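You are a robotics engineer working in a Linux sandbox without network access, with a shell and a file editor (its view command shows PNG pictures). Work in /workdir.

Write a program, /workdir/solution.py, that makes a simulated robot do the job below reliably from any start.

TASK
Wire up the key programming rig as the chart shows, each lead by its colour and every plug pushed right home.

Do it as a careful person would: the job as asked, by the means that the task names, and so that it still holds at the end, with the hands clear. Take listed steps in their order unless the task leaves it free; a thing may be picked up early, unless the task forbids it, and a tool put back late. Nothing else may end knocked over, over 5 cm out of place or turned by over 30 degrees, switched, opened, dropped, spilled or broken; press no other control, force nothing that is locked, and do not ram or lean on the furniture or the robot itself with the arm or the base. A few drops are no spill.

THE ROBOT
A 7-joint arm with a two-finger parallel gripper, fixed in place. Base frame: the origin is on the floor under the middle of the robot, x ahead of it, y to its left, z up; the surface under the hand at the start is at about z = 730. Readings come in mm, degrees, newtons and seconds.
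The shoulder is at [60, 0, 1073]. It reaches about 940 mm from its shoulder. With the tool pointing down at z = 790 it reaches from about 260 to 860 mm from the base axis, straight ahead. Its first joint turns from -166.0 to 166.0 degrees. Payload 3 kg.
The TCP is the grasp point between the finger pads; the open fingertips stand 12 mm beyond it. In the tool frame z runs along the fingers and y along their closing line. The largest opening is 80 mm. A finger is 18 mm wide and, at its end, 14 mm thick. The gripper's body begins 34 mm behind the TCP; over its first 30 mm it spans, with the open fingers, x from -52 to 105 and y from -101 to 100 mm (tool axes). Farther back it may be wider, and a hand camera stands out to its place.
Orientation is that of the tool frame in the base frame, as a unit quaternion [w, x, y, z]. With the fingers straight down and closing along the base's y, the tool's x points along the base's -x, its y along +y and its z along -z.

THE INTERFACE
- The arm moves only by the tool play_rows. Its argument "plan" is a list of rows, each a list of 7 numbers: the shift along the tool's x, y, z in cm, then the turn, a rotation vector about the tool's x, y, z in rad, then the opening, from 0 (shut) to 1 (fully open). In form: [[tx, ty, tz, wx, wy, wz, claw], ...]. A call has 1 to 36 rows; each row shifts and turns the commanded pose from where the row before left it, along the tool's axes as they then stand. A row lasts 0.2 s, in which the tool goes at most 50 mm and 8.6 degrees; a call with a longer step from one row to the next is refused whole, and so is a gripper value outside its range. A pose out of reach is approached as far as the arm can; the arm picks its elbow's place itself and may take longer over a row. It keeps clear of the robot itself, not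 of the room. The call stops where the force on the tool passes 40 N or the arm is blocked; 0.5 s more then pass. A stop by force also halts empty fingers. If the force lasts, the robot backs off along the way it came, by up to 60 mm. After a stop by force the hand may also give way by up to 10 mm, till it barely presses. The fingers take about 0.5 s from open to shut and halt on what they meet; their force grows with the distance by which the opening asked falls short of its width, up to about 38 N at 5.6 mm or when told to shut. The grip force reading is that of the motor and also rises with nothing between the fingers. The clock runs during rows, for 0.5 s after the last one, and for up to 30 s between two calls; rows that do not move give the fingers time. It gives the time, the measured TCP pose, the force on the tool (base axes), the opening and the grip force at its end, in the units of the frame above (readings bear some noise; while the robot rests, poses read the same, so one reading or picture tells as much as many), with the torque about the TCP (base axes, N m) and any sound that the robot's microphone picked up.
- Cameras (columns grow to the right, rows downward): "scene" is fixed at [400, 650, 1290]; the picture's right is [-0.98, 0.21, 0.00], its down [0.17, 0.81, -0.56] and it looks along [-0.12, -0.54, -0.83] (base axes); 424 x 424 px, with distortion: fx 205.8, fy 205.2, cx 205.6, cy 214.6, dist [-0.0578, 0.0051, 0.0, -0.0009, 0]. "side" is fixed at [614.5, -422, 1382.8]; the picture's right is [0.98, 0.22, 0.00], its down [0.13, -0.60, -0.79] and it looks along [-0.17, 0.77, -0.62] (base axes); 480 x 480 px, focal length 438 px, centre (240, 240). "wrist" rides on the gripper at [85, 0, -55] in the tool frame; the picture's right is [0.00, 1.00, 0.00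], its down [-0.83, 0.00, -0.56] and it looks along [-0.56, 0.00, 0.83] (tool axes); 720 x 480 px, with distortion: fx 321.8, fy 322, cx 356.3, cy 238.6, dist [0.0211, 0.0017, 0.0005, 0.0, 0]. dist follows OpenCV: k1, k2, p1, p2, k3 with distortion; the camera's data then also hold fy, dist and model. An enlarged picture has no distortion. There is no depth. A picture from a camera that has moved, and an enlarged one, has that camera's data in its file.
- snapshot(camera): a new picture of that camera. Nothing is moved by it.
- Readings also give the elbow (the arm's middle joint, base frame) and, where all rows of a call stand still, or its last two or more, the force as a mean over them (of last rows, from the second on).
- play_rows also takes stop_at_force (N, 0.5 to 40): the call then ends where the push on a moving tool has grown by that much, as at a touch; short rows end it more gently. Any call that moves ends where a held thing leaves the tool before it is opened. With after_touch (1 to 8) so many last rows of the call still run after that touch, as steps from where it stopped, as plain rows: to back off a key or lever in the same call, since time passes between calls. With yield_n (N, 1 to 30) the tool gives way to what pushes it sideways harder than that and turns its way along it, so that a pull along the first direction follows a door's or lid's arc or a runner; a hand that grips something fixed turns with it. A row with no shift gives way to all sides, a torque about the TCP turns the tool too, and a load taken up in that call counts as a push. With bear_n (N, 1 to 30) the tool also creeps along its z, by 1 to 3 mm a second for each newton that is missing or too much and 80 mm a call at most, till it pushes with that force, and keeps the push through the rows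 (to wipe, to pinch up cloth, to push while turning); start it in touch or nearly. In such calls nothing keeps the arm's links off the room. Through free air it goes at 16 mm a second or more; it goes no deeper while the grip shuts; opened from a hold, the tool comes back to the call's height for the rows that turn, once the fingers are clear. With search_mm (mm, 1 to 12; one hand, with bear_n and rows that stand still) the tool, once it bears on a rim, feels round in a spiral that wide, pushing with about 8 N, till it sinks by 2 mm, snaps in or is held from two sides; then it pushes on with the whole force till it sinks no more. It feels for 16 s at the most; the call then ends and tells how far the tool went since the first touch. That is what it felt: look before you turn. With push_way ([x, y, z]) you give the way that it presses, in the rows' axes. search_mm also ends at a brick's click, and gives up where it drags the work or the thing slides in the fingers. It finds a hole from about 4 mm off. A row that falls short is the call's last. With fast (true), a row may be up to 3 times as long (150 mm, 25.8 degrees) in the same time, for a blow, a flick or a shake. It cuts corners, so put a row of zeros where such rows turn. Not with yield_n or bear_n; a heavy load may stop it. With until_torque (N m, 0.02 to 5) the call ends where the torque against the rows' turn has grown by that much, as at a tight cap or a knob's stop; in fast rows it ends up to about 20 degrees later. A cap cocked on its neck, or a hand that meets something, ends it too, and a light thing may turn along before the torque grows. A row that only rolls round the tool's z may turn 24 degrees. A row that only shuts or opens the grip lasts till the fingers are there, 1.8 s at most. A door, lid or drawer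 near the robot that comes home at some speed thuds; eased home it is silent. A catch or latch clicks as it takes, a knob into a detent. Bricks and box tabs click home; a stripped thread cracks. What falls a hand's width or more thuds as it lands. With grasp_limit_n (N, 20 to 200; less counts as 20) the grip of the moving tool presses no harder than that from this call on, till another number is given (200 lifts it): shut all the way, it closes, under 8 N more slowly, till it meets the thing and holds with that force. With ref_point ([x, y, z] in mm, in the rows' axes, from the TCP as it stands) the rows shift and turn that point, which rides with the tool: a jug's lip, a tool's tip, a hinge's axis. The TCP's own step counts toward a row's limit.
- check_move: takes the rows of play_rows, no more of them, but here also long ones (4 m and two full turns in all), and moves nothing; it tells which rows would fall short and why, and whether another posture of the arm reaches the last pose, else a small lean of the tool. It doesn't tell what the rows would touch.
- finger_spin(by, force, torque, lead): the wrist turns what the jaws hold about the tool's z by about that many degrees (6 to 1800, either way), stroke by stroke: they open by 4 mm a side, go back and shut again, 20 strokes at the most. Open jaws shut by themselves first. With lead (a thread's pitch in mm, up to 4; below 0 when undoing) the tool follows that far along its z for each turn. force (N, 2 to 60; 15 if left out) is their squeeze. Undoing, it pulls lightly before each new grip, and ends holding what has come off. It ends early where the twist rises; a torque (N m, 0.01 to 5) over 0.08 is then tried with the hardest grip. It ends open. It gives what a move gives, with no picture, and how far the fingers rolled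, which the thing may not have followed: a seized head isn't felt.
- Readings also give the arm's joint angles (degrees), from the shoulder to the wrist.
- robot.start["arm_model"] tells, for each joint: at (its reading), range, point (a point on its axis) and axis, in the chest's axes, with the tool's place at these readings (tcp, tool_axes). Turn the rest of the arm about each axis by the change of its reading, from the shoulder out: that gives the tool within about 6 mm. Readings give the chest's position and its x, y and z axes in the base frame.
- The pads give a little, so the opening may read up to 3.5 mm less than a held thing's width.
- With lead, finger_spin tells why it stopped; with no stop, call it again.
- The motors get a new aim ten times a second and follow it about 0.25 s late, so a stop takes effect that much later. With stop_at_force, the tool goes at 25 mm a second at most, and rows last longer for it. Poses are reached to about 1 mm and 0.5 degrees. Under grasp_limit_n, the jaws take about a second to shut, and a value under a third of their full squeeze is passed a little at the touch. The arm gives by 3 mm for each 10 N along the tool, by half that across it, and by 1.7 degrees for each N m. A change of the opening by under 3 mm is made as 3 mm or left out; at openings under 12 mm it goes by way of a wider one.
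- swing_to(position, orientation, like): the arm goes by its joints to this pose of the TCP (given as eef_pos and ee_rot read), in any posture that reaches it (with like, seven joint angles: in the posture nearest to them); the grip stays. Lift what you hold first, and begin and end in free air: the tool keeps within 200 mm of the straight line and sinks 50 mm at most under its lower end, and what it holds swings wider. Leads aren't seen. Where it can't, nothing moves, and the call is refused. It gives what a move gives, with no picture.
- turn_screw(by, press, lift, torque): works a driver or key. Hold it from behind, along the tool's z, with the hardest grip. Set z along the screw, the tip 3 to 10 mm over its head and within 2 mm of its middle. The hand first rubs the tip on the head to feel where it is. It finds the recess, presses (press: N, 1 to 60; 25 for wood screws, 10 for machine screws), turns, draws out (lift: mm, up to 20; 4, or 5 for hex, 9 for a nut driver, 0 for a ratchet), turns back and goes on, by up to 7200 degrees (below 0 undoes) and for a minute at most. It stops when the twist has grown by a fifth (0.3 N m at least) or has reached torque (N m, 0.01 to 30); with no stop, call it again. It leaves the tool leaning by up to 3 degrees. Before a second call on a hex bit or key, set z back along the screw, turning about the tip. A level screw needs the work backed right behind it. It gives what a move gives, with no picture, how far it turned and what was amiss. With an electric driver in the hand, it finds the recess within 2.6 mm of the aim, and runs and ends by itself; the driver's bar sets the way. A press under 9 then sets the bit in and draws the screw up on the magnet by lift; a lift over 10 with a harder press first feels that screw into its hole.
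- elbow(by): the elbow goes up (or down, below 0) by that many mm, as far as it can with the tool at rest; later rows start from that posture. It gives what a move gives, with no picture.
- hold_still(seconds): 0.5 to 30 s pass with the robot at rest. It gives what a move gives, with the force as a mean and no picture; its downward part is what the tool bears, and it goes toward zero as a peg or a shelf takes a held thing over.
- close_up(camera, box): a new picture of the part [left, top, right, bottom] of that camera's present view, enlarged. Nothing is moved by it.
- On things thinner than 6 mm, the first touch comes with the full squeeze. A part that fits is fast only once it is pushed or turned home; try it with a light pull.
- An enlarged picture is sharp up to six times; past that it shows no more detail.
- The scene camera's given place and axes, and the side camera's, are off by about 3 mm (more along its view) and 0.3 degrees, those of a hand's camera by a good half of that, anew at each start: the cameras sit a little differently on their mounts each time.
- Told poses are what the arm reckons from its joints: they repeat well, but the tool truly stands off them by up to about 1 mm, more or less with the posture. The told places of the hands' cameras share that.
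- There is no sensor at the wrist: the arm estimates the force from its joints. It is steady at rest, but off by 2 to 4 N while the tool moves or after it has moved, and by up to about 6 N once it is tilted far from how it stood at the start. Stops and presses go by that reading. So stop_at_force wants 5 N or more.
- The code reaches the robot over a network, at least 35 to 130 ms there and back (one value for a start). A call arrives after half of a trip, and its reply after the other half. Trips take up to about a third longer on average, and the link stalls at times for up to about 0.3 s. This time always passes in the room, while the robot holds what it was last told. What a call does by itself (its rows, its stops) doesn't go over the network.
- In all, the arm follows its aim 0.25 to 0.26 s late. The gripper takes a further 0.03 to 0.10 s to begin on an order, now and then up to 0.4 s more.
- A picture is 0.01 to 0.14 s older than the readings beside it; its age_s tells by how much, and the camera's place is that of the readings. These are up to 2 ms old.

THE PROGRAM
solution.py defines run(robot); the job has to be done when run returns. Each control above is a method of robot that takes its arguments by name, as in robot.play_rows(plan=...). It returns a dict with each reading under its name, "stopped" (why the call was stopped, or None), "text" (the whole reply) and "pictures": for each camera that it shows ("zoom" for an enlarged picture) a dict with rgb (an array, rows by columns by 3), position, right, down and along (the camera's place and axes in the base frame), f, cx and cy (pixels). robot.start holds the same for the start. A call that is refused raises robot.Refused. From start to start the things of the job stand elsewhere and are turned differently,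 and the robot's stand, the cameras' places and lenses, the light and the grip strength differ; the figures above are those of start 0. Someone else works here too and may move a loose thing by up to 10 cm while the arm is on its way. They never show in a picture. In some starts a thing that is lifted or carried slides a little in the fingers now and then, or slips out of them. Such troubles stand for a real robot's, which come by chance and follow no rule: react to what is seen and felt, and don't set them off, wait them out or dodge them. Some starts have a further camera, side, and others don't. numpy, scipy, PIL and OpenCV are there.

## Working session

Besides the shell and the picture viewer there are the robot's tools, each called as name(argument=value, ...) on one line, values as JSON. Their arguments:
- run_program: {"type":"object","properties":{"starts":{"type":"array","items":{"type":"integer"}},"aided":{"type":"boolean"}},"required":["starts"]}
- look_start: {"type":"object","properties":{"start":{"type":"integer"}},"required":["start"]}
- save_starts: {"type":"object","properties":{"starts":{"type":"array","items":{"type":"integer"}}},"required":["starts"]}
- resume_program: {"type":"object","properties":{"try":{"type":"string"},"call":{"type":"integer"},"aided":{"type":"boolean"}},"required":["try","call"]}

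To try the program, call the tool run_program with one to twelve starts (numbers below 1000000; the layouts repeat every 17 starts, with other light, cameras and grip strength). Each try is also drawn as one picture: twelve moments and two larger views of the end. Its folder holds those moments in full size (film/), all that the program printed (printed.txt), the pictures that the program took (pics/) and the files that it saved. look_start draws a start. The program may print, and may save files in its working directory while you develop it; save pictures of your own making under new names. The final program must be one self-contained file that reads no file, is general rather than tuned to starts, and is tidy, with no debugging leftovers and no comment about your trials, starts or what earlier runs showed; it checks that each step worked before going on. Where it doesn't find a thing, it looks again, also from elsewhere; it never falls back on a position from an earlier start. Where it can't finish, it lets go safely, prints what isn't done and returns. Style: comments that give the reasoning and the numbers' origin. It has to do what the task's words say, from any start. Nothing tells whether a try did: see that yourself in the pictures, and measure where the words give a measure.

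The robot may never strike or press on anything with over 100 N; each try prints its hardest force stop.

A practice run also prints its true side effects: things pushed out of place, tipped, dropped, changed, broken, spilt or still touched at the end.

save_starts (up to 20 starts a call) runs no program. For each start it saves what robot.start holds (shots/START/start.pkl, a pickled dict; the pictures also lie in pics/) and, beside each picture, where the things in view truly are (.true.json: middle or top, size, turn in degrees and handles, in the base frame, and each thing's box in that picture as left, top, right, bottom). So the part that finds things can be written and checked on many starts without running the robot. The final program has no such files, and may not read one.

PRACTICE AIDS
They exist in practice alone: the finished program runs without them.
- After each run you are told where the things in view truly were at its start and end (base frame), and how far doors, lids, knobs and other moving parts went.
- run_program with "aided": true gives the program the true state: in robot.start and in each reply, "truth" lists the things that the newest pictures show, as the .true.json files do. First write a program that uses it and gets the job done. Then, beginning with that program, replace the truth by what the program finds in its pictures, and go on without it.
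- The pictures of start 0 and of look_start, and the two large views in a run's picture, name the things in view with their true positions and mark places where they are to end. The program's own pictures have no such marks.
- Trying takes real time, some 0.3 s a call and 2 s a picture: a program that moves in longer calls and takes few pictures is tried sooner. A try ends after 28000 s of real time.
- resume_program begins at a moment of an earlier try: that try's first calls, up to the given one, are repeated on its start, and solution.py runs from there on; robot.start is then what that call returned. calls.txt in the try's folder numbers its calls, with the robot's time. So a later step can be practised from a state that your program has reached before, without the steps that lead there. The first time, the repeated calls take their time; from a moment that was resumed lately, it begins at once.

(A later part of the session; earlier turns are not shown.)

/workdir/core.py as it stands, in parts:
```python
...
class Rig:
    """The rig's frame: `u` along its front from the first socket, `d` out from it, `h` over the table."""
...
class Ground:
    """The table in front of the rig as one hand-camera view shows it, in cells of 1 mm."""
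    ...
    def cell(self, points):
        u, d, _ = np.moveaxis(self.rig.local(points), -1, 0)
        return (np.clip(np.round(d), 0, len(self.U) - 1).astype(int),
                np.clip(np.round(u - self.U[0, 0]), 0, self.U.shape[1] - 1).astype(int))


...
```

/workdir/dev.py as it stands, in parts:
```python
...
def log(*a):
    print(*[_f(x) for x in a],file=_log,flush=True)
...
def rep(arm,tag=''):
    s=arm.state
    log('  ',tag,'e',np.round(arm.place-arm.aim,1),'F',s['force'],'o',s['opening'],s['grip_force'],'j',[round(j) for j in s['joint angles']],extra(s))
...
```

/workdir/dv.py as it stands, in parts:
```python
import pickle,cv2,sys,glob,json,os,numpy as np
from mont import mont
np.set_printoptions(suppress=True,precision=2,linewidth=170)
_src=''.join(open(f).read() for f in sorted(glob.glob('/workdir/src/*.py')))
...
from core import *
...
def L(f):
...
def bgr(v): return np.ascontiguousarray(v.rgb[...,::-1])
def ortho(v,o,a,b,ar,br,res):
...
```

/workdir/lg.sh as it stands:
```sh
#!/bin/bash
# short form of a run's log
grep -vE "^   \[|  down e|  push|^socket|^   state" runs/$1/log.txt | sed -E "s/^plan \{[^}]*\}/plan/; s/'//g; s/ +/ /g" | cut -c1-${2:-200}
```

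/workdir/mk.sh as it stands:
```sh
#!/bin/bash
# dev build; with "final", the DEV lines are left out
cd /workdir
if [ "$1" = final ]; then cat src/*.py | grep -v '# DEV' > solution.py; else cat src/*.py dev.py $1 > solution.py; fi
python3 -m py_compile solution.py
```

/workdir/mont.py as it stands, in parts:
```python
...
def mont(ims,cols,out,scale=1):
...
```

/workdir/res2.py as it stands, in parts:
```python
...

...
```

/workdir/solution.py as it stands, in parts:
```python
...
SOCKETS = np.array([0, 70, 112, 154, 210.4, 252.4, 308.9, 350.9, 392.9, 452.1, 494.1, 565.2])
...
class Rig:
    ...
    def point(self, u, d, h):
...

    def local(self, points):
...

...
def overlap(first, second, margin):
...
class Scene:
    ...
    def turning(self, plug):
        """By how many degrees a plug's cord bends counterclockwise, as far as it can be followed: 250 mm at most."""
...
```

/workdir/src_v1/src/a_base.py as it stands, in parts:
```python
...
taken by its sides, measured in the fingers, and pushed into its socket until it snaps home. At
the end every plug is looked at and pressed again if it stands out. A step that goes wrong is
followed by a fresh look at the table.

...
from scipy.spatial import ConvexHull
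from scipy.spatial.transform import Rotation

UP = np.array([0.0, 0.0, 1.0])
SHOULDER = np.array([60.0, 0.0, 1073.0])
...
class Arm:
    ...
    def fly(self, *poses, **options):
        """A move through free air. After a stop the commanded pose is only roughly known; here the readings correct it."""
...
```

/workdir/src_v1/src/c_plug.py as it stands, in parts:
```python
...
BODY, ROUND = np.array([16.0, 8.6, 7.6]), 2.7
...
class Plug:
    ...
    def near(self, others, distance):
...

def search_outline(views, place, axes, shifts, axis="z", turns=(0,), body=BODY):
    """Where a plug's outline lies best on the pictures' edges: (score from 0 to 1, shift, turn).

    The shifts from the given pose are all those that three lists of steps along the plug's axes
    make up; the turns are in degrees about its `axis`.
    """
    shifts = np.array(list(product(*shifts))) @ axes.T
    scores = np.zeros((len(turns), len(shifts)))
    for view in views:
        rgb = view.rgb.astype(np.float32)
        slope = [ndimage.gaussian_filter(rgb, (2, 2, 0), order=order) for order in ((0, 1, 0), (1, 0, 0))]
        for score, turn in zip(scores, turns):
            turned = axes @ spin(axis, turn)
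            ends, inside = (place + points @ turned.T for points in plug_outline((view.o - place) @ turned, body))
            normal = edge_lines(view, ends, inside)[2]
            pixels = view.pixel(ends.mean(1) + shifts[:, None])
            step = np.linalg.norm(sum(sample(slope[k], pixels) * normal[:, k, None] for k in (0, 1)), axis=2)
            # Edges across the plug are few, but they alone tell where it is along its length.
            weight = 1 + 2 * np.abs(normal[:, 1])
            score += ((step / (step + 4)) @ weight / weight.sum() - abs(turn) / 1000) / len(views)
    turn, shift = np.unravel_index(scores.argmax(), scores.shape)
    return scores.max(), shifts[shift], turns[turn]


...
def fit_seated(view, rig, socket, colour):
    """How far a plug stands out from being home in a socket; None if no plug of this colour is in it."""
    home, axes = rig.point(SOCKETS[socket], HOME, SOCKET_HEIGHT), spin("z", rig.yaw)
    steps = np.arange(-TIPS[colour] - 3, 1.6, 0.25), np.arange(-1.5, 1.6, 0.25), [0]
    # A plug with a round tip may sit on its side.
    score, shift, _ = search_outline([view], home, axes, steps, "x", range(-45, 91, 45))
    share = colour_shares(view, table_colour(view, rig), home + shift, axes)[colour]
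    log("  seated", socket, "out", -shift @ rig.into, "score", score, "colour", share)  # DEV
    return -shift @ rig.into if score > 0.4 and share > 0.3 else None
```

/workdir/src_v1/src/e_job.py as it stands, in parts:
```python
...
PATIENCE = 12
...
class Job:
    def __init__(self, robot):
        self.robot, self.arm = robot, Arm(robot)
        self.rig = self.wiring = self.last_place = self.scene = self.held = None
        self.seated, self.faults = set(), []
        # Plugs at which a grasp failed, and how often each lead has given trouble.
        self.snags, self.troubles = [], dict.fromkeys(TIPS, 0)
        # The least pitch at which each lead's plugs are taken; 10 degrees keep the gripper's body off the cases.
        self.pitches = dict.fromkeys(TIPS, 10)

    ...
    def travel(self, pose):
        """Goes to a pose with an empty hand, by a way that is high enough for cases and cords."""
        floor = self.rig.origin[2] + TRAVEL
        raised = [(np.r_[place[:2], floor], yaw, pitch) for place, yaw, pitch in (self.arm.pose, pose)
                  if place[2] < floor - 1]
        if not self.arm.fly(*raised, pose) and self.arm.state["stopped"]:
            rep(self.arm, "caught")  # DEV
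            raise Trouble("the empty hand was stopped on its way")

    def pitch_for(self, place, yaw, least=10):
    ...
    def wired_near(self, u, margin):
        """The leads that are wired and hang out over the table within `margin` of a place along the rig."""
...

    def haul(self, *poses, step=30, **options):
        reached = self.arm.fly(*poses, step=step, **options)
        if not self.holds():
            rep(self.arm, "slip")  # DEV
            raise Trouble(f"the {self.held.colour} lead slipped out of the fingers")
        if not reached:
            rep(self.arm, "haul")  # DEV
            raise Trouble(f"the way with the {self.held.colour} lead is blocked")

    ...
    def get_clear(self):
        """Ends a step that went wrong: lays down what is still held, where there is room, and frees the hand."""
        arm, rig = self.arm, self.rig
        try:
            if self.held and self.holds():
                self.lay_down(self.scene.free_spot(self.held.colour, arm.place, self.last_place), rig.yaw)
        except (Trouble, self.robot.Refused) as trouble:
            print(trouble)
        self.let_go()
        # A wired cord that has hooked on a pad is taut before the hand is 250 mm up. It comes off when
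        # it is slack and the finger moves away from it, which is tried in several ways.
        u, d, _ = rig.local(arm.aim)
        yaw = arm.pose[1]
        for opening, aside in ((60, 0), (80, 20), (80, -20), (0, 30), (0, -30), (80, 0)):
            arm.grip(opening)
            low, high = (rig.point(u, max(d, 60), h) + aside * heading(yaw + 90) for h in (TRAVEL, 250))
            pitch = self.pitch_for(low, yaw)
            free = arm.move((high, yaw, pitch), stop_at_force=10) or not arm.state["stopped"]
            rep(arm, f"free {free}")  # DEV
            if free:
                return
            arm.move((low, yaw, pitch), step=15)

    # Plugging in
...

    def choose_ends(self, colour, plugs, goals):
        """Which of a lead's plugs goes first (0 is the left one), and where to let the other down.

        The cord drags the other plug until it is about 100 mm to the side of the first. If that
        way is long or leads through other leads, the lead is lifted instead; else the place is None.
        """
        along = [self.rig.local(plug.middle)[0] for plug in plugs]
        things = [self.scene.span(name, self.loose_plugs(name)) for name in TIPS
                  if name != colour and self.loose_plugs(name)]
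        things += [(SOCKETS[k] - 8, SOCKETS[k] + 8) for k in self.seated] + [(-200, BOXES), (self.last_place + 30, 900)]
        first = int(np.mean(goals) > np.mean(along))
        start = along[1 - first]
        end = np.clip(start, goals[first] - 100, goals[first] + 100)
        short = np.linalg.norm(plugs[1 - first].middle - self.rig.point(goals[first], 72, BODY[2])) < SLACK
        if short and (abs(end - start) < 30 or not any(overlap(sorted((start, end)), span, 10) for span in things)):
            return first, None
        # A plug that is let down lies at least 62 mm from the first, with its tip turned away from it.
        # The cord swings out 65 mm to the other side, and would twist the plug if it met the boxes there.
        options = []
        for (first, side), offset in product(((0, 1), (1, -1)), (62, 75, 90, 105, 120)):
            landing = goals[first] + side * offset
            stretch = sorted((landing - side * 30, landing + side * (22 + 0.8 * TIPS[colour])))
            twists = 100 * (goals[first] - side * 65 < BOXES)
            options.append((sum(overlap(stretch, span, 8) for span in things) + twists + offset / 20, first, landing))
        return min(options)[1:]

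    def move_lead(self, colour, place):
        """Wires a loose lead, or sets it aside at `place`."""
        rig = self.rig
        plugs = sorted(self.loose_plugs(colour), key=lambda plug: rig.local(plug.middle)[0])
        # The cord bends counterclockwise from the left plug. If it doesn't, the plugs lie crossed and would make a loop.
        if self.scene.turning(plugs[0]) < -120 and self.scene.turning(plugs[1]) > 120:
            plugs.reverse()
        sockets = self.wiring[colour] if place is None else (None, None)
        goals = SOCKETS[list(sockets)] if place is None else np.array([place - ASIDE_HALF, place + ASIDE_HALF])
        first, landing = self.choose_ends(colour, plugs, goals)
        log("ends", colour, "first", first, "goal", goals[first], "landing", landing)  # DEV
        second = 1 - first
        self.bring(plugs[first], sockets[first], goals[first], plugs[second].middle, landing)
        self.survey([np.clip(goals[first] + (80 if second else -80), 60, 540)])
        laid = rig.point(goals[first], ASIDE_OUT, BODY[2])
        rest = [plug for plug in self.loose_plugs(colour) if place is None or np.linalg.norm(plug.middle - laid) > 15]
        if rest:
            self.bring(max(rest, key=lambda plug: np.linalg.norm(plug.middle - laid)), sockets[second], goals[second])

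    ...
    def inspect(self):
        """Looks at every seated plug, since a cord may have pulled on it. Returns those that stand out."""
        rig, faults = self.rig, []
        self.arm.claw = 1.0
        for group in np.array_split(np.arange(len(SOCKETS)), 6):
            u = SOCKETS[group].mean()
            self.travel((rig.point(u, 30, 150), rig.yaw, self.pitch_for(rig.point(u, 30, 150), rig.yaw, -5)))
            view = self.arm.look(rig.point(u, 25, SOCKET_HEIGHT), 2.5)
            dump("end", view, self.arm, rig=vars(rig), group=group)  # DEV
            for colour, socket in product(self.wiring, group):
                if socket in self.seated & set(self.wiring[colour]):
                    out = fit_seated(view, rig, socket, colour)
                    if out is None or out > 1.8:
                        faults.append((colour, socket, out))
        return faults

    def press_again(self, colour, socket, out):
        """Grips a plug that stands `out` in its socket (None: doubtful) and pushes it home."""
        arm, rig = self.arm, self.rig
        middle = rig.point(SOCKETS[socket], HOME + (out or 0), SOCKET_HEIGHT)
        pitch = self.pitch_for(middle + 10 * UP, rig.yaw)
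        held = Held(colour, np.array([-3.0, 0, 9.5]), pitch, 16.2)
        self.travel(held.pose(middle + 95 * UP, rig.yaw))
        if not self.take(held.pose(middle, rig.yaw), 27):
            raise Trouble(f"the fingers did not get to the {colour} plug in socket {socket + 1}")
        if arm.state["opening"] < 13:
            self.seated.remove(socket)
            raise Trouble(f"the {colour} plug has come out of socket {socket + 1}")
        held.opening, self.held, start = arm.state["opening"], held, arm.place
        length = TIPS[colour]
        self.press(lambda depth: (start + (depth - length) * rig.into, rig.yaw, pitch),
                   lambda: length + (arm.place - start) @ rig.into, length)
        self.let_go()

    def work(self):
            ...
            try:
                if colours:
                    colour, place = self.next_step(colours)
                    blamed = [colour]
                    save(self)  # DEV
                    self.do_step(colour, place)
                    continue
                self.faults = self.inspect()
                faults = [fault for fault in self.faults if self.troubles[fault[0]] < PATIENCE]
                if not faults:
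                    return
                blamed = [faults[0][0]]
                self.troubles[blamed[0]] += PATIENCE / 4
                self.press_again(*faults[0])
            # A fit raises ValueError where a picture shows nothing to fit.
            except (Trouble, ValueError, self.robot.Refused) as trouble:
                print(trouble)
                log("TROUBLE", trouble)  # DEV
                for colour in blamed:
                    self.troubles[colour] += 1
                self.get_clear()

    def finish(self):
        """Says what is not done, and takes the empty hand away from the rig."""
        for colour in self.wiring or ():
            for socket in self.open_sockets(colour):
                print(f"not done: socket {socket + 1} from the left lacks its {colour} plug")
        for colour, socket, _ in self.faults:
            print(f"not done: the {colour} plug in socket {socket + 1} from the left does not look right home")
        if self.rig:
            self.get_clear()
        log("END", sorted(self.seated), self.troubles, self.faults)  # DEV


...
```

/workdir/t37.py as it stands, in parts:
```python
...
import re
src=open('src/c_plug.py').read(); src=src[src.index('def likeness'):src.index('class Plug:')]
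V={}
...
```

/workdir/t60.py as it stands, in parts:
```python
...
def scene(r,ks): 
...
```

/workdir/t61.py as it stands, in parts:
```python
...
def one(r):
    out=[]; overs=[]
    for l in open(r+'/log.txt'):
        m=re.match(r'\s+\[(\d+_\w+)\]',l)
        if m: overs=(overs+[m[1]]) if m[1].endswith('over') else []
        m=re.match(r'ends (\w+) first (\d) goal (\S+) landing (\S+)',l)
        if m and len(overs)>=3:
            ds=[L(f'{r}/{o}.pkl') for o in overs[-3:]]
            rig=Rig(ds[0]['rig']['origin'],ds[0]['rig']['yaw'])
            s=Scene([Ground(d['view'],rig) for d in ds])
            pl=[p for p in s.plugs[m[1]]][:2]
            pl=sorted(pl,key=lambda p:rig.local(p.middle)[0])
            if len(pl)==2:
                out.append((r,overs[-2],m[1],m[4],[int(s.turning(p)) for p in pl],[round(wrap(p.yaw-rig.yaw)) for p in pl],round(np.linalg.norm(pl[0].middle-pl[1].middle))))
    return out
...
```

```bash
cd /workdir && python3 - <<'E'
def sub(f,a,b):
    s=open(f).read(); assert s.count(a)==1,(f,a,s.count(a)); open(f,'w').write(s.replace(a,b))
A,C,E='src/a_base.py','src/c_plug.py','src/e_job.py'
sub(A,"from scipy.spatial.transform import Rotation\n","from scipy.spatial.transform import Rotation\nfrom scipy.stats import siegelslopes\n")
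sub(A,"the end every plug is looked at and pressed again if it stands out. A step that goes wrong is\nfollowed by a fresh look at the table.",
      "the end every plug is looked at, and pressed again if it stands out or its cord was pulled on.\nA step that goes wrong is followed by a fresh look at the table.")
sub(C,'turns=(0,), body=BODY):\n    """Where','turns=(0,), body=BODY, blur=2):\n    """Where')
sub(C,"ndimage.gaussian_filter(rgb, (2, 2, 0), order=order)","ndimage.gaussian_filter(rgb, (blur, blur, 0), order=order)")
sub(C,'''    # A plug with a round tip may sit on its side.
    score, shift, _ = search_outline([view], home, axes, steps, "x", range(-45, 91, 45))''',
'''    # A plug with a round tip may sit on its side. Black shows against its own shadow only by a thin light rim.
    score, shift, _ = search_outline([view], home, axes, steps, "x", range(-45, 91, 45), blur=1.5)''')
sub(E,'''        self.seated, self.faults = set(), []
''','''        self.seated, self.faults = set(), []
        # Sockets whose plug may have crept out, and how often each has been pressed again.
        self.doubts, self.presses = set(), Counter()
''')
sub(E,'''            rep(self.arm, "caught")  # DEV
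''','''            rep(self.arm, "caught")  # DEV
            self.note_strain()
''')
sub(E,'''    def haul(self, *poses, step=30, **options):
        reached = self.arm.fly(*poses, step=step, **options)
''','''    def note_strain(self):
        """After a stop by force: plugs give way to as little as 5 N, so those of the leads nearby are in doubt."""
        colours = self.wired_near(self.rig.local(self.arm.place)[0], 80) + ([self.held.colour] if self.held else [])
        self.doubts |= self.seated & {socket for colour in colours for socket in self.wiring[colour]}

    def haul(self, *poses, step=30, **options):
        reached = self.arm.fly(*poses, step=step, **options)
        if self.arm.state["stopped"]:
            self.note_strain()
''')
sub(E,'''            if free:
                return
''','''            if free:
                return
            self.note_strain()
''')
sub(E,'''    def choose_ends(self, colour, plugs, goals):
        """Which of a lead's plugs goes first (0 is the left one), and where to let the other down.

        The cord drags the other plug until it is about 100 mm to the side of the first. If that
        way is long or leads through other leads, the lead is lifted instead; else the place is None.
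        """''','''    def choose_ends(self, colour, plugs, goals, tangled):
        """Which of a lead's plugs goes first (0 is the left one), and where to let the other down.

        The cord drags the other plug until it is about 100 mm to the side of the first, and then the
        place is None. The lead is lifted instead if that way is long or leads through other leads,
        or if it is `tangled` and would curl round what it meets.
        """''')
sub(E,'''        if short and (abs(end - start) < 30 or not any(overlap(sorted((start, end)), span, 10) for span in things)):
''','''        clear = abs(end - start) < 30 or not any(overlap(sorted((start, end)), span, 10) for span in things)
        if short and clear and not tangled:
''')
sub(E,'''        # The cord bends counterclockwise from the left plug. If it doesn't, the plugs lie crossed and would make a loop.
        if self.scene.turning(plugs[0]) < -120 and self.scene.turning(plugs[1]) > 120:
            plugs.reverse()
''','''        # Followed all the way, a cord bends by half a turn from the left plug and by as much the other way from the
        # right one. If the bends are reversed, the plugs lie crossed; close together, they may do so unseen.
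        bend = self.scene.turning(plugs[0]) - self.scene.turning(plugs[1])
        crossed = bend < -170
        tangled = crossed or (bend < 300 and bool(plugs[0].near(plugs[1:], 45)))
        if crossed:
            plugs.reverse()
''')
sub(E,"self.choose_ends(colour, plugs, goals)\n","self.choose_ends(colour, plugs, goals, tangled)\n")
sub(E,'"landing", landing)  # DEV','"landing", landing, "bend", bend, tangled)  # DEV')
sub(E,'''Returns those that stand out."""
        rig, faults = self.rig, []''','''Returns those that stand out or are in doubt."""
        rig, plugs = self.rig, []''')
sub(E,'''                    out = fit_seated(view, rig, socket, colour)
                    if out is None or out > 1.8:
                        faults.append((colour, socket, out))
        return faults
''','''                    plugs.append((colour, socket, fit_seated(view, rig, socket, colour)))
        # The rig's fit errs by up to 1.5 mm, but evenly along its length, so a plug is also held against the others' line.
        outs = {socket: out for _, socket, out in plugs if out is not None}
        if len(outs) > 4:
            line = siegelslopes(list(outs.values()), SOCKETS[list(outs)])
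            self.doubts |= {socket for socket, out in outs.items()
                            if out > line[0] * SOCKETS[socket] + line[1] + 1 and not self.presses[socket]}
        log("doubts", self.doubts)  # DEV
        return [(colour, socket, out) for colour, socket, out in plugs if out is None or out > 1.8 or socket in self.doubts]
''')
sub(E,'''        """Grips a plug that stands `out` in its socket (None: doubtful) and pushes it home."""
        arm, rig = self.arm, self.rig
''','''        """Grips a plug that stands `out` in its socket (None: not known) and pushes it home."""
        arm, rig = self.arm, self.rig
        self.presses[socket] += 1
''')
sub(E,'''                   lambda: length + (arm.place - start) @ rig.into, length)
''','''                   lambda: length + (arm.place - start) @ rig.into, length)
        self.doubts.discard(socket)
''')
sub(E,'''                faults = [fault for fault in self.faults if self.troubles[fault[0]] < PATIENCE]
                if not faults:
                    return
                blamed = [faults[0][0]]
                self.troubles[blamed[0]] += PATIENCE / 4
                self.press_again(*faults[0])
''','''                faults = [(colour, socket, out) for colour, socket, out in self.faults if self.presses[socket] < 3]
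                if not faults:
                    return
                for colour, socket, out in faults:
                    blamed = [colour]
                    self.press_again(colour, socket, out)
''')
sub(E,'from the left does not look right home")','from the left may not be right home")')
E
./mk.sh final && python3 unused.py; awk 'length>125' solution.py | wc -l; awk 'length>125' final_v1.py | wc -l; grep -n "Counter" solution.py; cp final_v1.py solution.py
python3 res2.py "[0,1,2,4,8,9,10,11]"
```

```text
search_outline {'score'}
undefined set()
0
0
12:from collections import Counter
437:    votes = Counter()
865:        self.doubts, self.presses = set(), Counter()
```

resume_program(try="031_start120", call=353, aided=true)

```text
start 120: the program ran to its end; ended at 811 s after 154 calls; force stops 0; side effects: none; picture: runs/034_start120/film.png
truly, at the start (base frame, mm): green lead middle [261.0, 394.0, 734.0]; green plug middle [331.0, 472.0, 737.0], turned -56.0 degrees; green plug middle [360.0, 429.0, 737.0], turned -56.0 degrees; black lead middle [321.0, 298.0, 734.0]; black plug middle [374.0, 376.0, 737.0], turned -50.0 degrees; black plug middle [407.0, 337.0, 737.0], turned -50.0 degrees; white lead middle [387.0, 206.0, 734.0]; white plug middle [437.0, 287.0, 737.0], turned -48.0 degrees; white plug middle [472.0, 248.0, 737.0], turned -48.0 degrees; yellow lead middle [515.0, 212.0, 734.0]; yellow plug middle [529.0, 297.0, 737.0], turned -76.0 degrees; yellow plug middle [541.0, 246.0, 737.0], turned -76.0 degrees; blue lead middle [528.0, 158.0, 734.0]; blue plug middle [604.0, 218.0, 738.0], turned -66.0 degrees; blue plug middle [625.0, 171.0, 737.0], turned -66.0 degrees; red lead middle [625.0, -39.0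, 734.0]
truly, at the end (base frame, mm): green lead middle [612.0, 159.0, 752.0]; green plug middle [660.0, 249.0, 772.0], turned -45.0 degrees; green plug middle [702.0, 208.0, 772.0], turned -45.0 degrees; black lead middle [428.0, 344.0, 752.0]; black plug middle [454.0, 441.0, 772.0], turned -45.0 degrees; black plug middle [524.0, 371.0, 772.0], turned -45.0 degrees; white lead middle [338.0, 433.0, 752.0]; white plug middle [375.0, 520.0, 772.0], turned -45.0 degrees; white plug middle [424.0, 470.0, 772.0], turned -45.0 degrees; yellow lead middle [754.0, 82.0, 753.0]; yellow plug middle [726.0, 172.0, 772.0], turned -45.0 degrees; yellow plug middle [776.0, 122.0, 772.0], turned -45.0 degrees; blue lead middle [477.0, 304.0, 755.0]; blue plug middle [485.0, 412.0, 772.0], turned -45.0 degrees; blue plug middle [595.0, 303.0, 772.0], turned -45.0 degrees; red lead middle [527.0, 245.0, 752.0]
the blue plug had to be pulled into the open
```

```bash
cd /workdir && cp final_v1.py solution.py && ./lg.sh 034_start120 170 | grep -vE "swing|^held|resync" | head -50; python3 - <<'E'
import sys; sys.argv=['x']
from dv import *
fs=sorted(glob.glob('runs/034_start120/*_over.pkl')); print([os.path.basename(f)[:3] for f in fs])
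ims=[]
for f in fs[:12]:
    im=bgr(L(f)['view']); cv2.putText(im,os.path.basename(f)[:3],(5,470),0,.9,(255,0,255),2); ims.append(im)
mont(ims,4,'v/a.png',.5)
E
```

```text
plan 0.0 [[blue, None], [red, None]]
ends blue first 0 goal 154.0 landing 259.0 bend -255.0 True
pick blue [366.6 157.3 7.6] -0.91 1.0 cost 2.89 twist -10.0 open 30.64 pitch 10
pick blue [286.4 186.1 7.6] -68.91 0.95 cost 21.14 twist 30.0 open 40.25 pitch 10
tug blue [248. 197. 5.] -91.3 cost 1.72 from target 8.52
 cord e [ 0.1 -0.4 0.1] F [0.8, 1.8, 0.6] o 2.5 38.5 j [41, 26, -8, 149, -2, 5, 81] []
TROUBLE the blue plug had to be pulled into the open
 free True e [-0.5 -0.2 -0.5] F [1.5, 2.2, -0.1] o 60.5 0.1 j [21, -13, 9, 151, -3, 33, 23] []
pick blue [297.2 139.8 7.6] -44.91 0.91 cost 1.38 twist 0.0 open 27.2 pitch 10
plan 0 [[red, None]]
ends red first 1 goal 350.9 landing 260.9 bend 360.0 False
pick red [652.6 97.5 7.6] -4.91 1.0 cost 1.23 twist 0.0 open 27.2 pitch 10
pick red [240.5 189.8 7.6] 89.09 1.0 cost 0.17 twist 0.0 open 27.2 pitch 10
 seated 0 out 0.25 score 0.9 colour 1.0
 seated 1 out 0.5 score 0.91 colour 1.0
 seated 2 out 0.75 score 0.72 colour 1.0
 seated 3 out 0.5 score 0.86 colour 1.0
 seated 4 out 0.5 score 0.77 colour 1.0
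 seated 5 out 0.25 score 0.86 colour 1.0
 seated 6 out 0.25 score 0.86 colour 1.0
 seated 7 out 0.25 score 0.86 colour 1.0
 seated 8 out 0.25 score 0.82 colour 1.0
 seated 9 out 0.25 score 0.85 colour 1.0
 seated 10 out 0.0 score 0.89 colour 0.75
 seated 11 out 0.0 score 0.85 colour 0.71
doubts set()
 free True e [-0. -0.2 -0.6] F [0.1, 2.3, -0.1] o 60.0 0.0 j [27, 23, -20, 104, 19, 48, -48] []
END [0, 1, 2, 3, 4, 5, 6, 7, 8, 9, 10, 11] {white: 0, blue: 1, black: 0, red: 0, yellow: 0, green: 0} []
['001', '002', '003', '009', '013', '014', '015', '021', '022', '023', '029']
```

View /workdir/v/a.png

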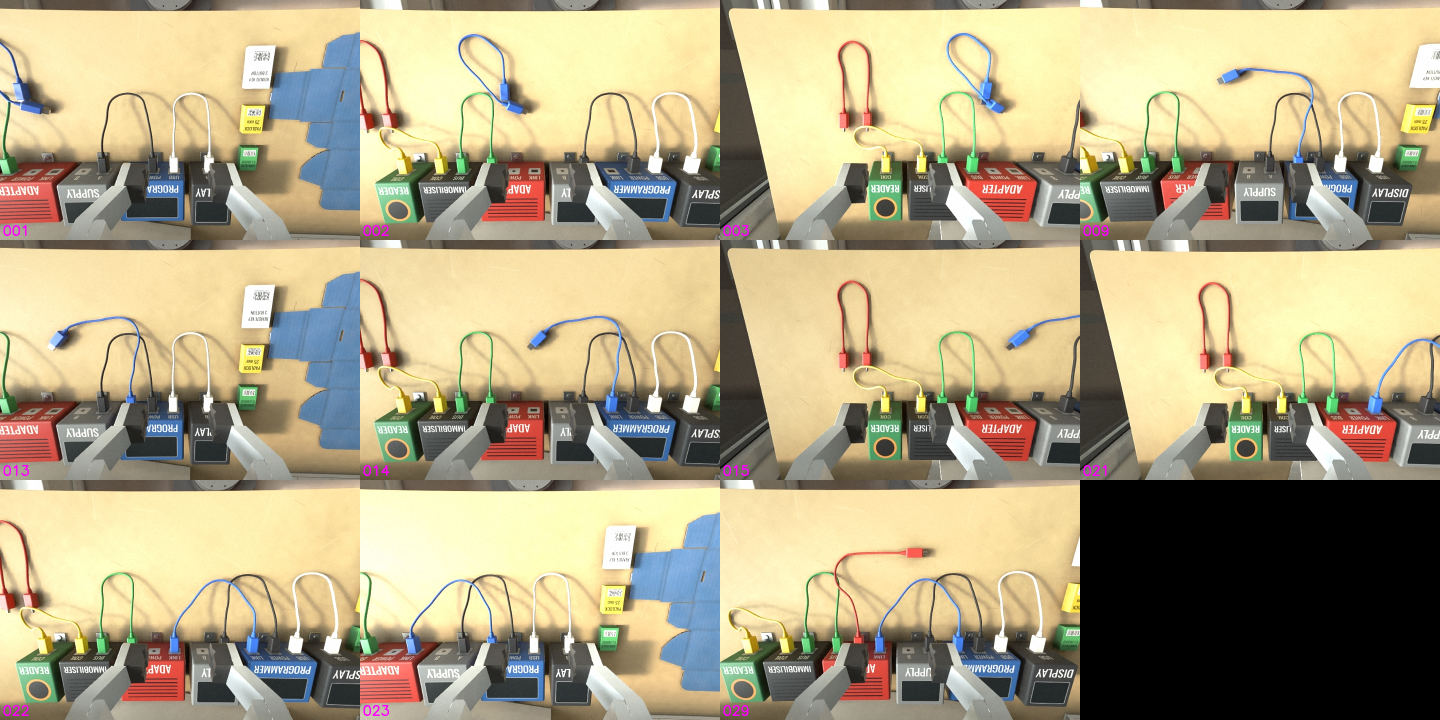

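```bash
cd /workdir && cat > t64.py <<'E'
from dv import *
d=L(glob.glob('runs/034_start120/010_near.pkl')[0]); rig=Rig(d['rig']['origin'],d['rig']['yaw']); g=Ground(d['view'],rig)
p=g.plugs('blue')[0]; c=g.cell(p.middle); sl=np.s_[c[0]-60:c[0]+60,c[1]-80:c[1]+80]
wired=ndimage.binary_opening(g.maps['black']>0.5,np.ones((3,3)))
up=lambda m:cv2.resize(cv2.cvtColor((255*np.clip(m[sl],0,1)).astype(np.uint8),cv2.COLOR_GRAY2BGR)[::-1,::-1],(640,480),interpolation=0)
mont([cv2.resize(bgr(d['view']),(640,480)),up(g.maps['black']),up(wired*1.0)],3,'v/a.png',.75)
E
python3 t64.py; python3 res2.py "[0,1,2,3,4,8,9,10,11]"
```

```text
Traceback (most recent call last):
  File "/workdir/t64.py", line 3, in <module>
    p=g.plugs('blue')[0]; c=g.cell(p.middle); sl=np.s_[c[0]-60:c[0]+60,c[1]-80:c[1]+80]
      ~~~~~~~~~~~~~~~^^^
IndexError: list index out of range
```

View /workdir/v/a.png

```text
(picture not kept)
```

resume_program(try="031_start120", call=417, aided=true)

```text
start 120: the program ran to its end; ended at 1369 s after 435 calls; force stops 0; side effects: none; picture: runs/035_start120/film.png
truly, at the start (base frame, mm): green lead middle [261.0, 394.0, 734.0]; green plug middle [331.0, 472.0, 737.0], turned -56.0 degrees; green plug middle [360.0, 429.0, 737.0], turned -56.0 degrees; black lead middle [321.0, 298.0, 734.0]; black plug middle [374.0, 376.0, 737.0], turned -50.0 degrees; black plug middle [407.0, 337.0, 737.0], turned -50.0 degrees; white lead middle [387.0, 206.0, 734.0]; white plug middle [437.0, 287.0, 737.0], turned -48.0 degrees; white plug middle [472.0, 248.0, 737.0], turned -48.0 degrees; yellow lead middle [515.0, 212.0, 734.0]; yellow plug middle [529.0, 297.0, 737.0], turned -76.0 degrees; yellow plug middle [541.0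, 246.0, 737.0], turned -76.0 degrees; blue lead middle [528.0, 158.0, 734.0]; blue plug middle [604.0, 218.0, 738.0], turned -66.0 degrees; blue plug middle [625.0, 171.0, 737.0], turned -66.0 degrees; red lead middle [625.0, -39.0, 734.0]
truly, at the end (base frame, mm): green lead middle [611.0, 160.0, 752.0]; green plug middle [660.0, 249.0, 772.0], turned -45.0 degrees; green plug middle [702.0, 208.0, 772.0], turned -45.0 degrees; black lead middle [431.0, 337.0, 776.0]; black plug middle [454.0, 441.0, 772.0], turned -45.0 degrees; black plug middle [524.0, 371.0, 772.0], turned -45.0 degrees; white lead middle [338.0, 434.0, 751.0]; white plug middle [375.0, 520.0, 772.0], turned -45.0 degrees; white plug middle [424.0, 470.0, 772.0], turned -45.0 degrees; yellow lead middle [752.0, 80.0, 753.0]; yellow plug middle [726.0, 172.0, 772.0], turned -45.0 degrees; yellow plug middle [776.0, 122.0, 772.0], turned -45.0 degrees; blue lead middle [505.0, 247.0, 752.0]; blue plug middle [552.0, 191.0, 741.0], turned -146.0 degrees; blue plug middle [595.0, 303.0, 772.0], turned -45.0 degrees; red lead middle [523.0, 250.0, 751.0]
the way with the blue lead is blocked
the way with the blue lead is blocked
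the way with the blue lead is blocked
the way with the blue lead is blocked
the way with the blue lead is blocked
the way with the blue lead is blocked
there is no room for the fingers at the blue lead
the way with the blue lead is blocked
the way with the blue lead is blocked
the way with the blue lead is blocked
the way with the blue lead is blocked
the way with the blue lead is blocked
the way with the blue lead is blocked
the way with the blue lead is blocked
the way with the blue lead is blocked
the blue plug had to be pulled into the open
the blue plug is no longer where it was
the way with the blue lead is blocked
the way with the blue lead is blocked
the blue plug has come out of socket 4
not done: socket 4 from the left lacks its blue plug
```

```bash
cd /workdir && cp final_v1.py solution.py; ./lg.sh 035_start120 135 | grep -vE "swing|^held|resync|seated|free True|^plan" | sed -E 's/ j \[[^]]*\]//' | head -90; python3 - <<'E'
import sys; sys.argv=['x']
from dv import *
fs=sorted(glob.glob('runs/035_start120/*_near.pkl')); print([os.path.basename(f)[:3] for f in fs])
ims=[]
for f in fs:
    d=L(f); v=d['view']; rig=Rig(d['rig']['origin'],d['rig']['yaw'])
    if rig.local(v.o)[0]>400: continue
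    im=ortho(v,rig.point(0,0,5),rig.along,-rig.into,(40,300),(0,220),.7)[::-1,::-1].copy(); cv2.putText(im,os.path.basename(f)[:3],(5,25),0,.8,(255,0,255),2); ims.append(im)
mont(ims[::2][:12],4,'v/a.png',1)
E
```

```text
pick blue [162.1 75.6 7.6] -90.91 0.96 cost 145.32 twist 30.0 open 37.25 pitch 10
tug blue [107. 151. 5.] -53.72 cost 6.82 from target 79.34
 cord e [-0.3 0.1 0.2] F [2.3, 1.4, -0.3] o 2.7 38.9 []
 back out
 haul e [0. 0. 0.] F [4.5, 3.4, 1.3] o 2.7 38.7 ["stopped in row 5: the force on the tool changed by as m
TROUBLE the way with the blue lead is blocked
 haul e [0. 0. 0.] F [7.6, 3.6, -3.7] o 2.7 39.1 ["stopped in row 5: the force on the tool changed by 
pick blue [153.1 60.3 7.6] -78.91 0.97 cost 152.15 twist 30.0 open 37.25 pitch 10
tug blue [ 79. 152. 5.] 38.66 cost 8.28 from target 95.63
 cord e [-0.3 -0. 0.2] F [-1.5, 1.8, -0.1] o 2.8 38.4 []
 back out
 haul e [0. 0. 0.] F [4.8, 3.1, 0.6] o 2.8 38.8 ["stopped in row 5: the force on the tool changed by as 
TROUBLE the way with the blue lead is blocked
 haul e [0. 0. 0.] F [7.0, 3.0, -2.0] o 2.8 39.3 ["stopped in row 6: the force on the tool changed by a
pick blue [147.4 37.2 7.6] -46.91 0.66 cost 99.35 twist 30.0 open 37.25 pitch 10
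tug blue [122. 142. 5.] -21.61 cost 23.78 from target 83.01
 blocked e [0. 0. 0.] F [0.0, 1.0, 2.6] o 18.7 0.1 ["stopped in row 10: the force on the tool changed by
 cord e [-0. -0.2 -0.3] F [0.5, 1.0, 1.3] o 2.1 38.9 []
 back out
 haul e [0. 0. 0.] F [7.0, 5.5, 1.7] o 2.1 38.9 ["stopped in row 3: the force on the tool changed by as 
TROUBLE the way with the blue lead is blocked
 haul e [0. 0. 0.] F [8.8, 5.2, -2.6] o 2.1 39.1 ["stopped in row 4: the force on the tool changed by a
pick blue [131.2 48.8 7.6] 147.09 0.68 cost 274.36 twist -10.0 open 27.64 pitch 10
TROUBLE there is no room for the fingers at the blue lead
ends red first 0 goal 252.4 landing 314.4 bend 360.0 False
pick red [603.6 102.4 7.6] -3.91 0.9 cost 2.15 twist 0.0 open 27.2 pitch 10
pick red [355.4 126.1 7.6] -61.91 1.0 cost 0.58 twist 0.0 open 27.2 pitch 10
pick blue [137.1 41.4 7.6] -42.91 0.74 cost 143.65 twist 30.0 open 37.25 pitch 10
tug blue [ 87. 149. 5.] 16.27 cost 15.31 from target 88.78
 cord e [ 0.2 -0.3 0. ] F [-0.2, 2.3, -0.1] o 2.4 38.8 []
 back out
 haul e [0. 0. 0.] F [6.3, 4.3, 0.8] o 2.5 39.0 ["stopped in row 6: the force on the tool changed by as m
TROUBLE the way with the blue lead is blocked
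 haul e [0. 0. 0.] F [6.6, 3.7, 0.4] o 2.5 38.8 ["stopped in row 5: the force on the tool changed by as m
pick blue [122.8 47.7 7.6] -24.91 0.92 cost 52.85 twist 20.0 open 34.86 pitch 10
tug blue [124. 161. 5.] -29.26 cost 7.37 from target 85.59
 cord e [ 0.1 0.4 -0. ] F [-0.4, 2.8, 2.1] o 2.6 38.7 []
 back out
 haul e [0. 0. 0.] F [4.7, 5.2, 1.9] o 2.6 39.3 ["stopped in row 3: the force on the tool changed by as 
TROUBLE the way with the blue lead is blocked
 haul e [0. 0. 0.] F [6.3, 7.0, -1.9] o 2.5 39.2 ["stopped in row 5: the force on the tool changed by a
pick blue [127.1 53.8 7.6] -34.91 0.96 cost 41.0 twist 30.0 open 40.25 pitch 10
tug blue [ 89. 165. 5.] 9.57 cost 7.56 from target 87.28
 cord e [ 0.2 0.3 -0.1] F [0.0, 0.7, 0.0] o 2.4 39.1 []
 back out
 haul e [0. 0. 0.] F [4.3, 4.0, 1.3] o 2.4 39.4 ["stopped in row 4: the force on the tool changed by as m
TROUBLE the way with the blue lead is blocked
 haul e [0. 0. 0.] F [7.3, 5.1, -0.9] o 2.4 38.9 ["stopped in row 6: the force on the tool changed by as m
pick blue [129.3 57.2 7.6] -20.91 1.0 cost 35.95 twist 20.0 open 34.86 pitch 10
tug blue [131. 170. 5.] -23.75 cost 7.46 from target 83.98
 cord e [ 0.4 -0.4 -0. ] F [0.6, 1.3, -0.7] o 2.3 38.4 []
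 back out
 haul e [0. 0. 0.] F [3.5, 4.9, -0.2] o 2.3 39.4 ["stopped in row 3: the force on the tool changed by as
TROUBLE the way with the blue lead is blocked
 haul e [0. 0. 0.] F [0.1, 3.3, -1.0] o 2.3 38.9 [heard: pop, "stopped in row 6: the force on the tool c
pick blue [138.8 76.7 7.6] -21.91 1.0 cost 41.2 twist 0.0 open 24.2 pitch 10
tug blue [152. 168. 5.] -8.63 cost 6.49 from target 66.49
 cord e [0.5 0.3 0.5] F [-0.9, 1.8, 1.0] o 2.1 39.0 []
 back out
TROUBLE the blue plug had to be pulled into the open
 free False e [0. 0. 0.] F [2.9, 5.4, -4.6] o 60.2 0.5 ["stopped in row 4: the force on the tool chan
 free False e [0. 0. 0.] F [3.2, 5.9, -5.7] o 80.0 0.1 ["stopped in row 4: the force on the tool chan
 by outline 0.36 [5.8 0.3 0. ] -8
TROUBLE the blue plug is no longer where it was
pick blue [410.3 130.4 7.6] -78.91 0.92 cost 40.88 twist -10.0 open 30.64 pitch 10
tug blue [303. 145. 5.] -76.43 cost 32.66 from target 76.36
 cord e [ 0.2 -0.4 -0. ] F [-0.6, 1.2, -1.0] o 3.2 38.7 []
 back out
 haul e [0. 0. 0.] F [5.1, 2.7, 0.6] o 3.2 39.1 ["stopped in row 6: the force on the tool changed by as 
TROUBLE the way with the blue lead is blocked
 haul e [0. 0. 0.] F [8.2, 3.4, -1.4] o 3.2 38.6 ["stopped in row 6: the force on the tool changed by a
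pick blue [404. 129.1 7.6] -69.91 1.0 cost 33.82 twist -20.0 open 34.86 pitch 10
 back out
doubts {0, 1, 2, 3, 4, 5, 7}
TROUBLE the blue plug has come out of socket 4
doubts {3, 4, 5, 7}
doubts {3}
END [0, 1, 2, 4, 5, 6, 7, 8, 9, 10, 11] {white: 0, blue: 12, black: 0, red: 0, yellow: 0, green: 0} []
['004', '005', '009', '010', '014', '015', '019', '020', '024', '030', '038', '039', '043', '044', '048', '049', '053', '054', '058', '059', '063', '064', '065', '069', '070', '074']
```

View /workdir/v/a.png

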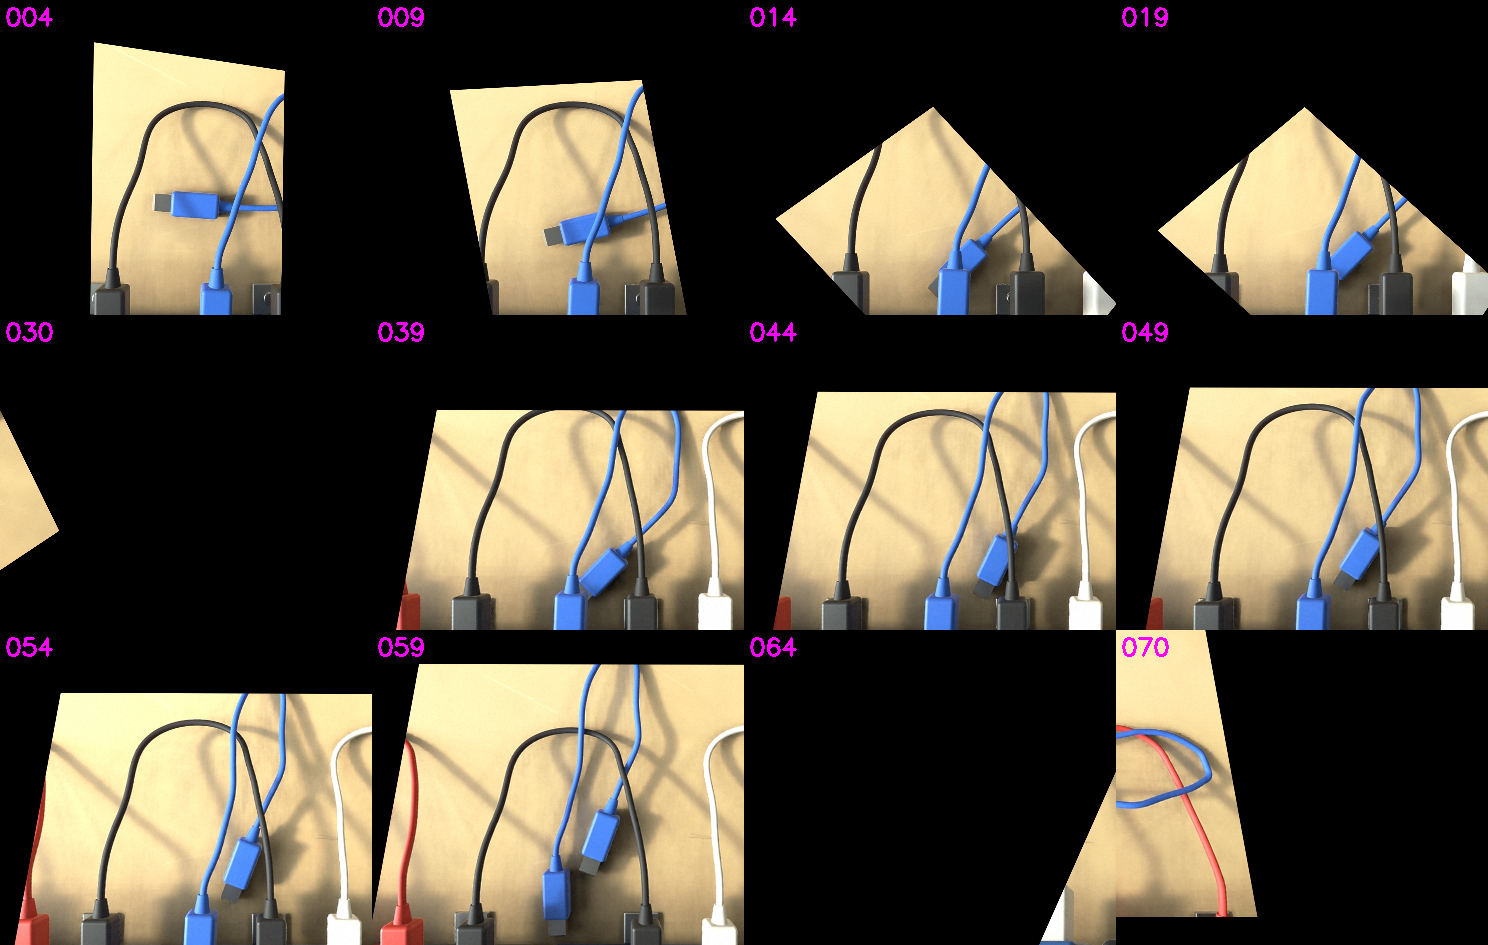

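```bash
cd /workdir && grep -H "^tug" runs/02[5-9]*/log.txt | sed -E 's/runs\///; s/\/log.txt//; s/ +/ /g' | cut -c1-110; sed -i 's/010_near/011_near/' t64.py; ls runs/034_start120/*near.pkl; python3 t64.py
```

```text
025_start11:tug red [284. 160. 5.] 76.26 cost 0.13 from target 1.56
026_start13:tug red [280. 163. 5.] -104.21 cost 0.1 from target 1.16
026_start17:tug green [-53. 150. 5.] -11.24 cost 3.03 from target 36.41
026_start20:tug red [589. 145. 5.] -9.22 cost 2.89 from target 31.06
026_start20:tug red [632. 131. 5.] -3.99 cost 4.33 from target 51.74
026_start23:tug red [281. 161. 5.] -103.27 cost 0.17 from target 2.08
026_start24:tug red [280. 160. 5.] 77.62 cost 0.12 from target 1.46
026_start9:tug black [154. 118. 5.] 26.12 cost 2.19 from target 26.31
028_start20:tug white [371. 172. 5.] 0.52 cost 3.7 from target 44.38
028_start37:tug white [370. 172. 5.] 0.41 cost 3.82 from target 45.83
028_start54:tug white [371. 155. 5.] -2.57 cost 2.3 from target 27.64
028_start54:tug white [404. 172. 5.] 2.99 cost 2.07 from target 24.86
029_start60:tug black [153. 120. 5.] 25.78 cost 2.79 from target 25.6
029_start60:tug red [582. 131. 5.] -13.57 cost 0.65 from target 1.91
029_start65:tug blue [468. 143. 5.] 12.62 cost 0.5 from target 1.41
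029_start65:tug blue [391. 162. 5.] 13.54 cost 0.89 from target 1.24
runs/034_start120/004_near.pkl
runs/034_start120/010_near.pkl
runs/034_start120/011_near.pkl
runs/034_start120/012_near.pkl
runs/034_start120/016_near.pkl
runs/034_start120/024_near.pkl
runs/034_start120/030_near.pkl
```

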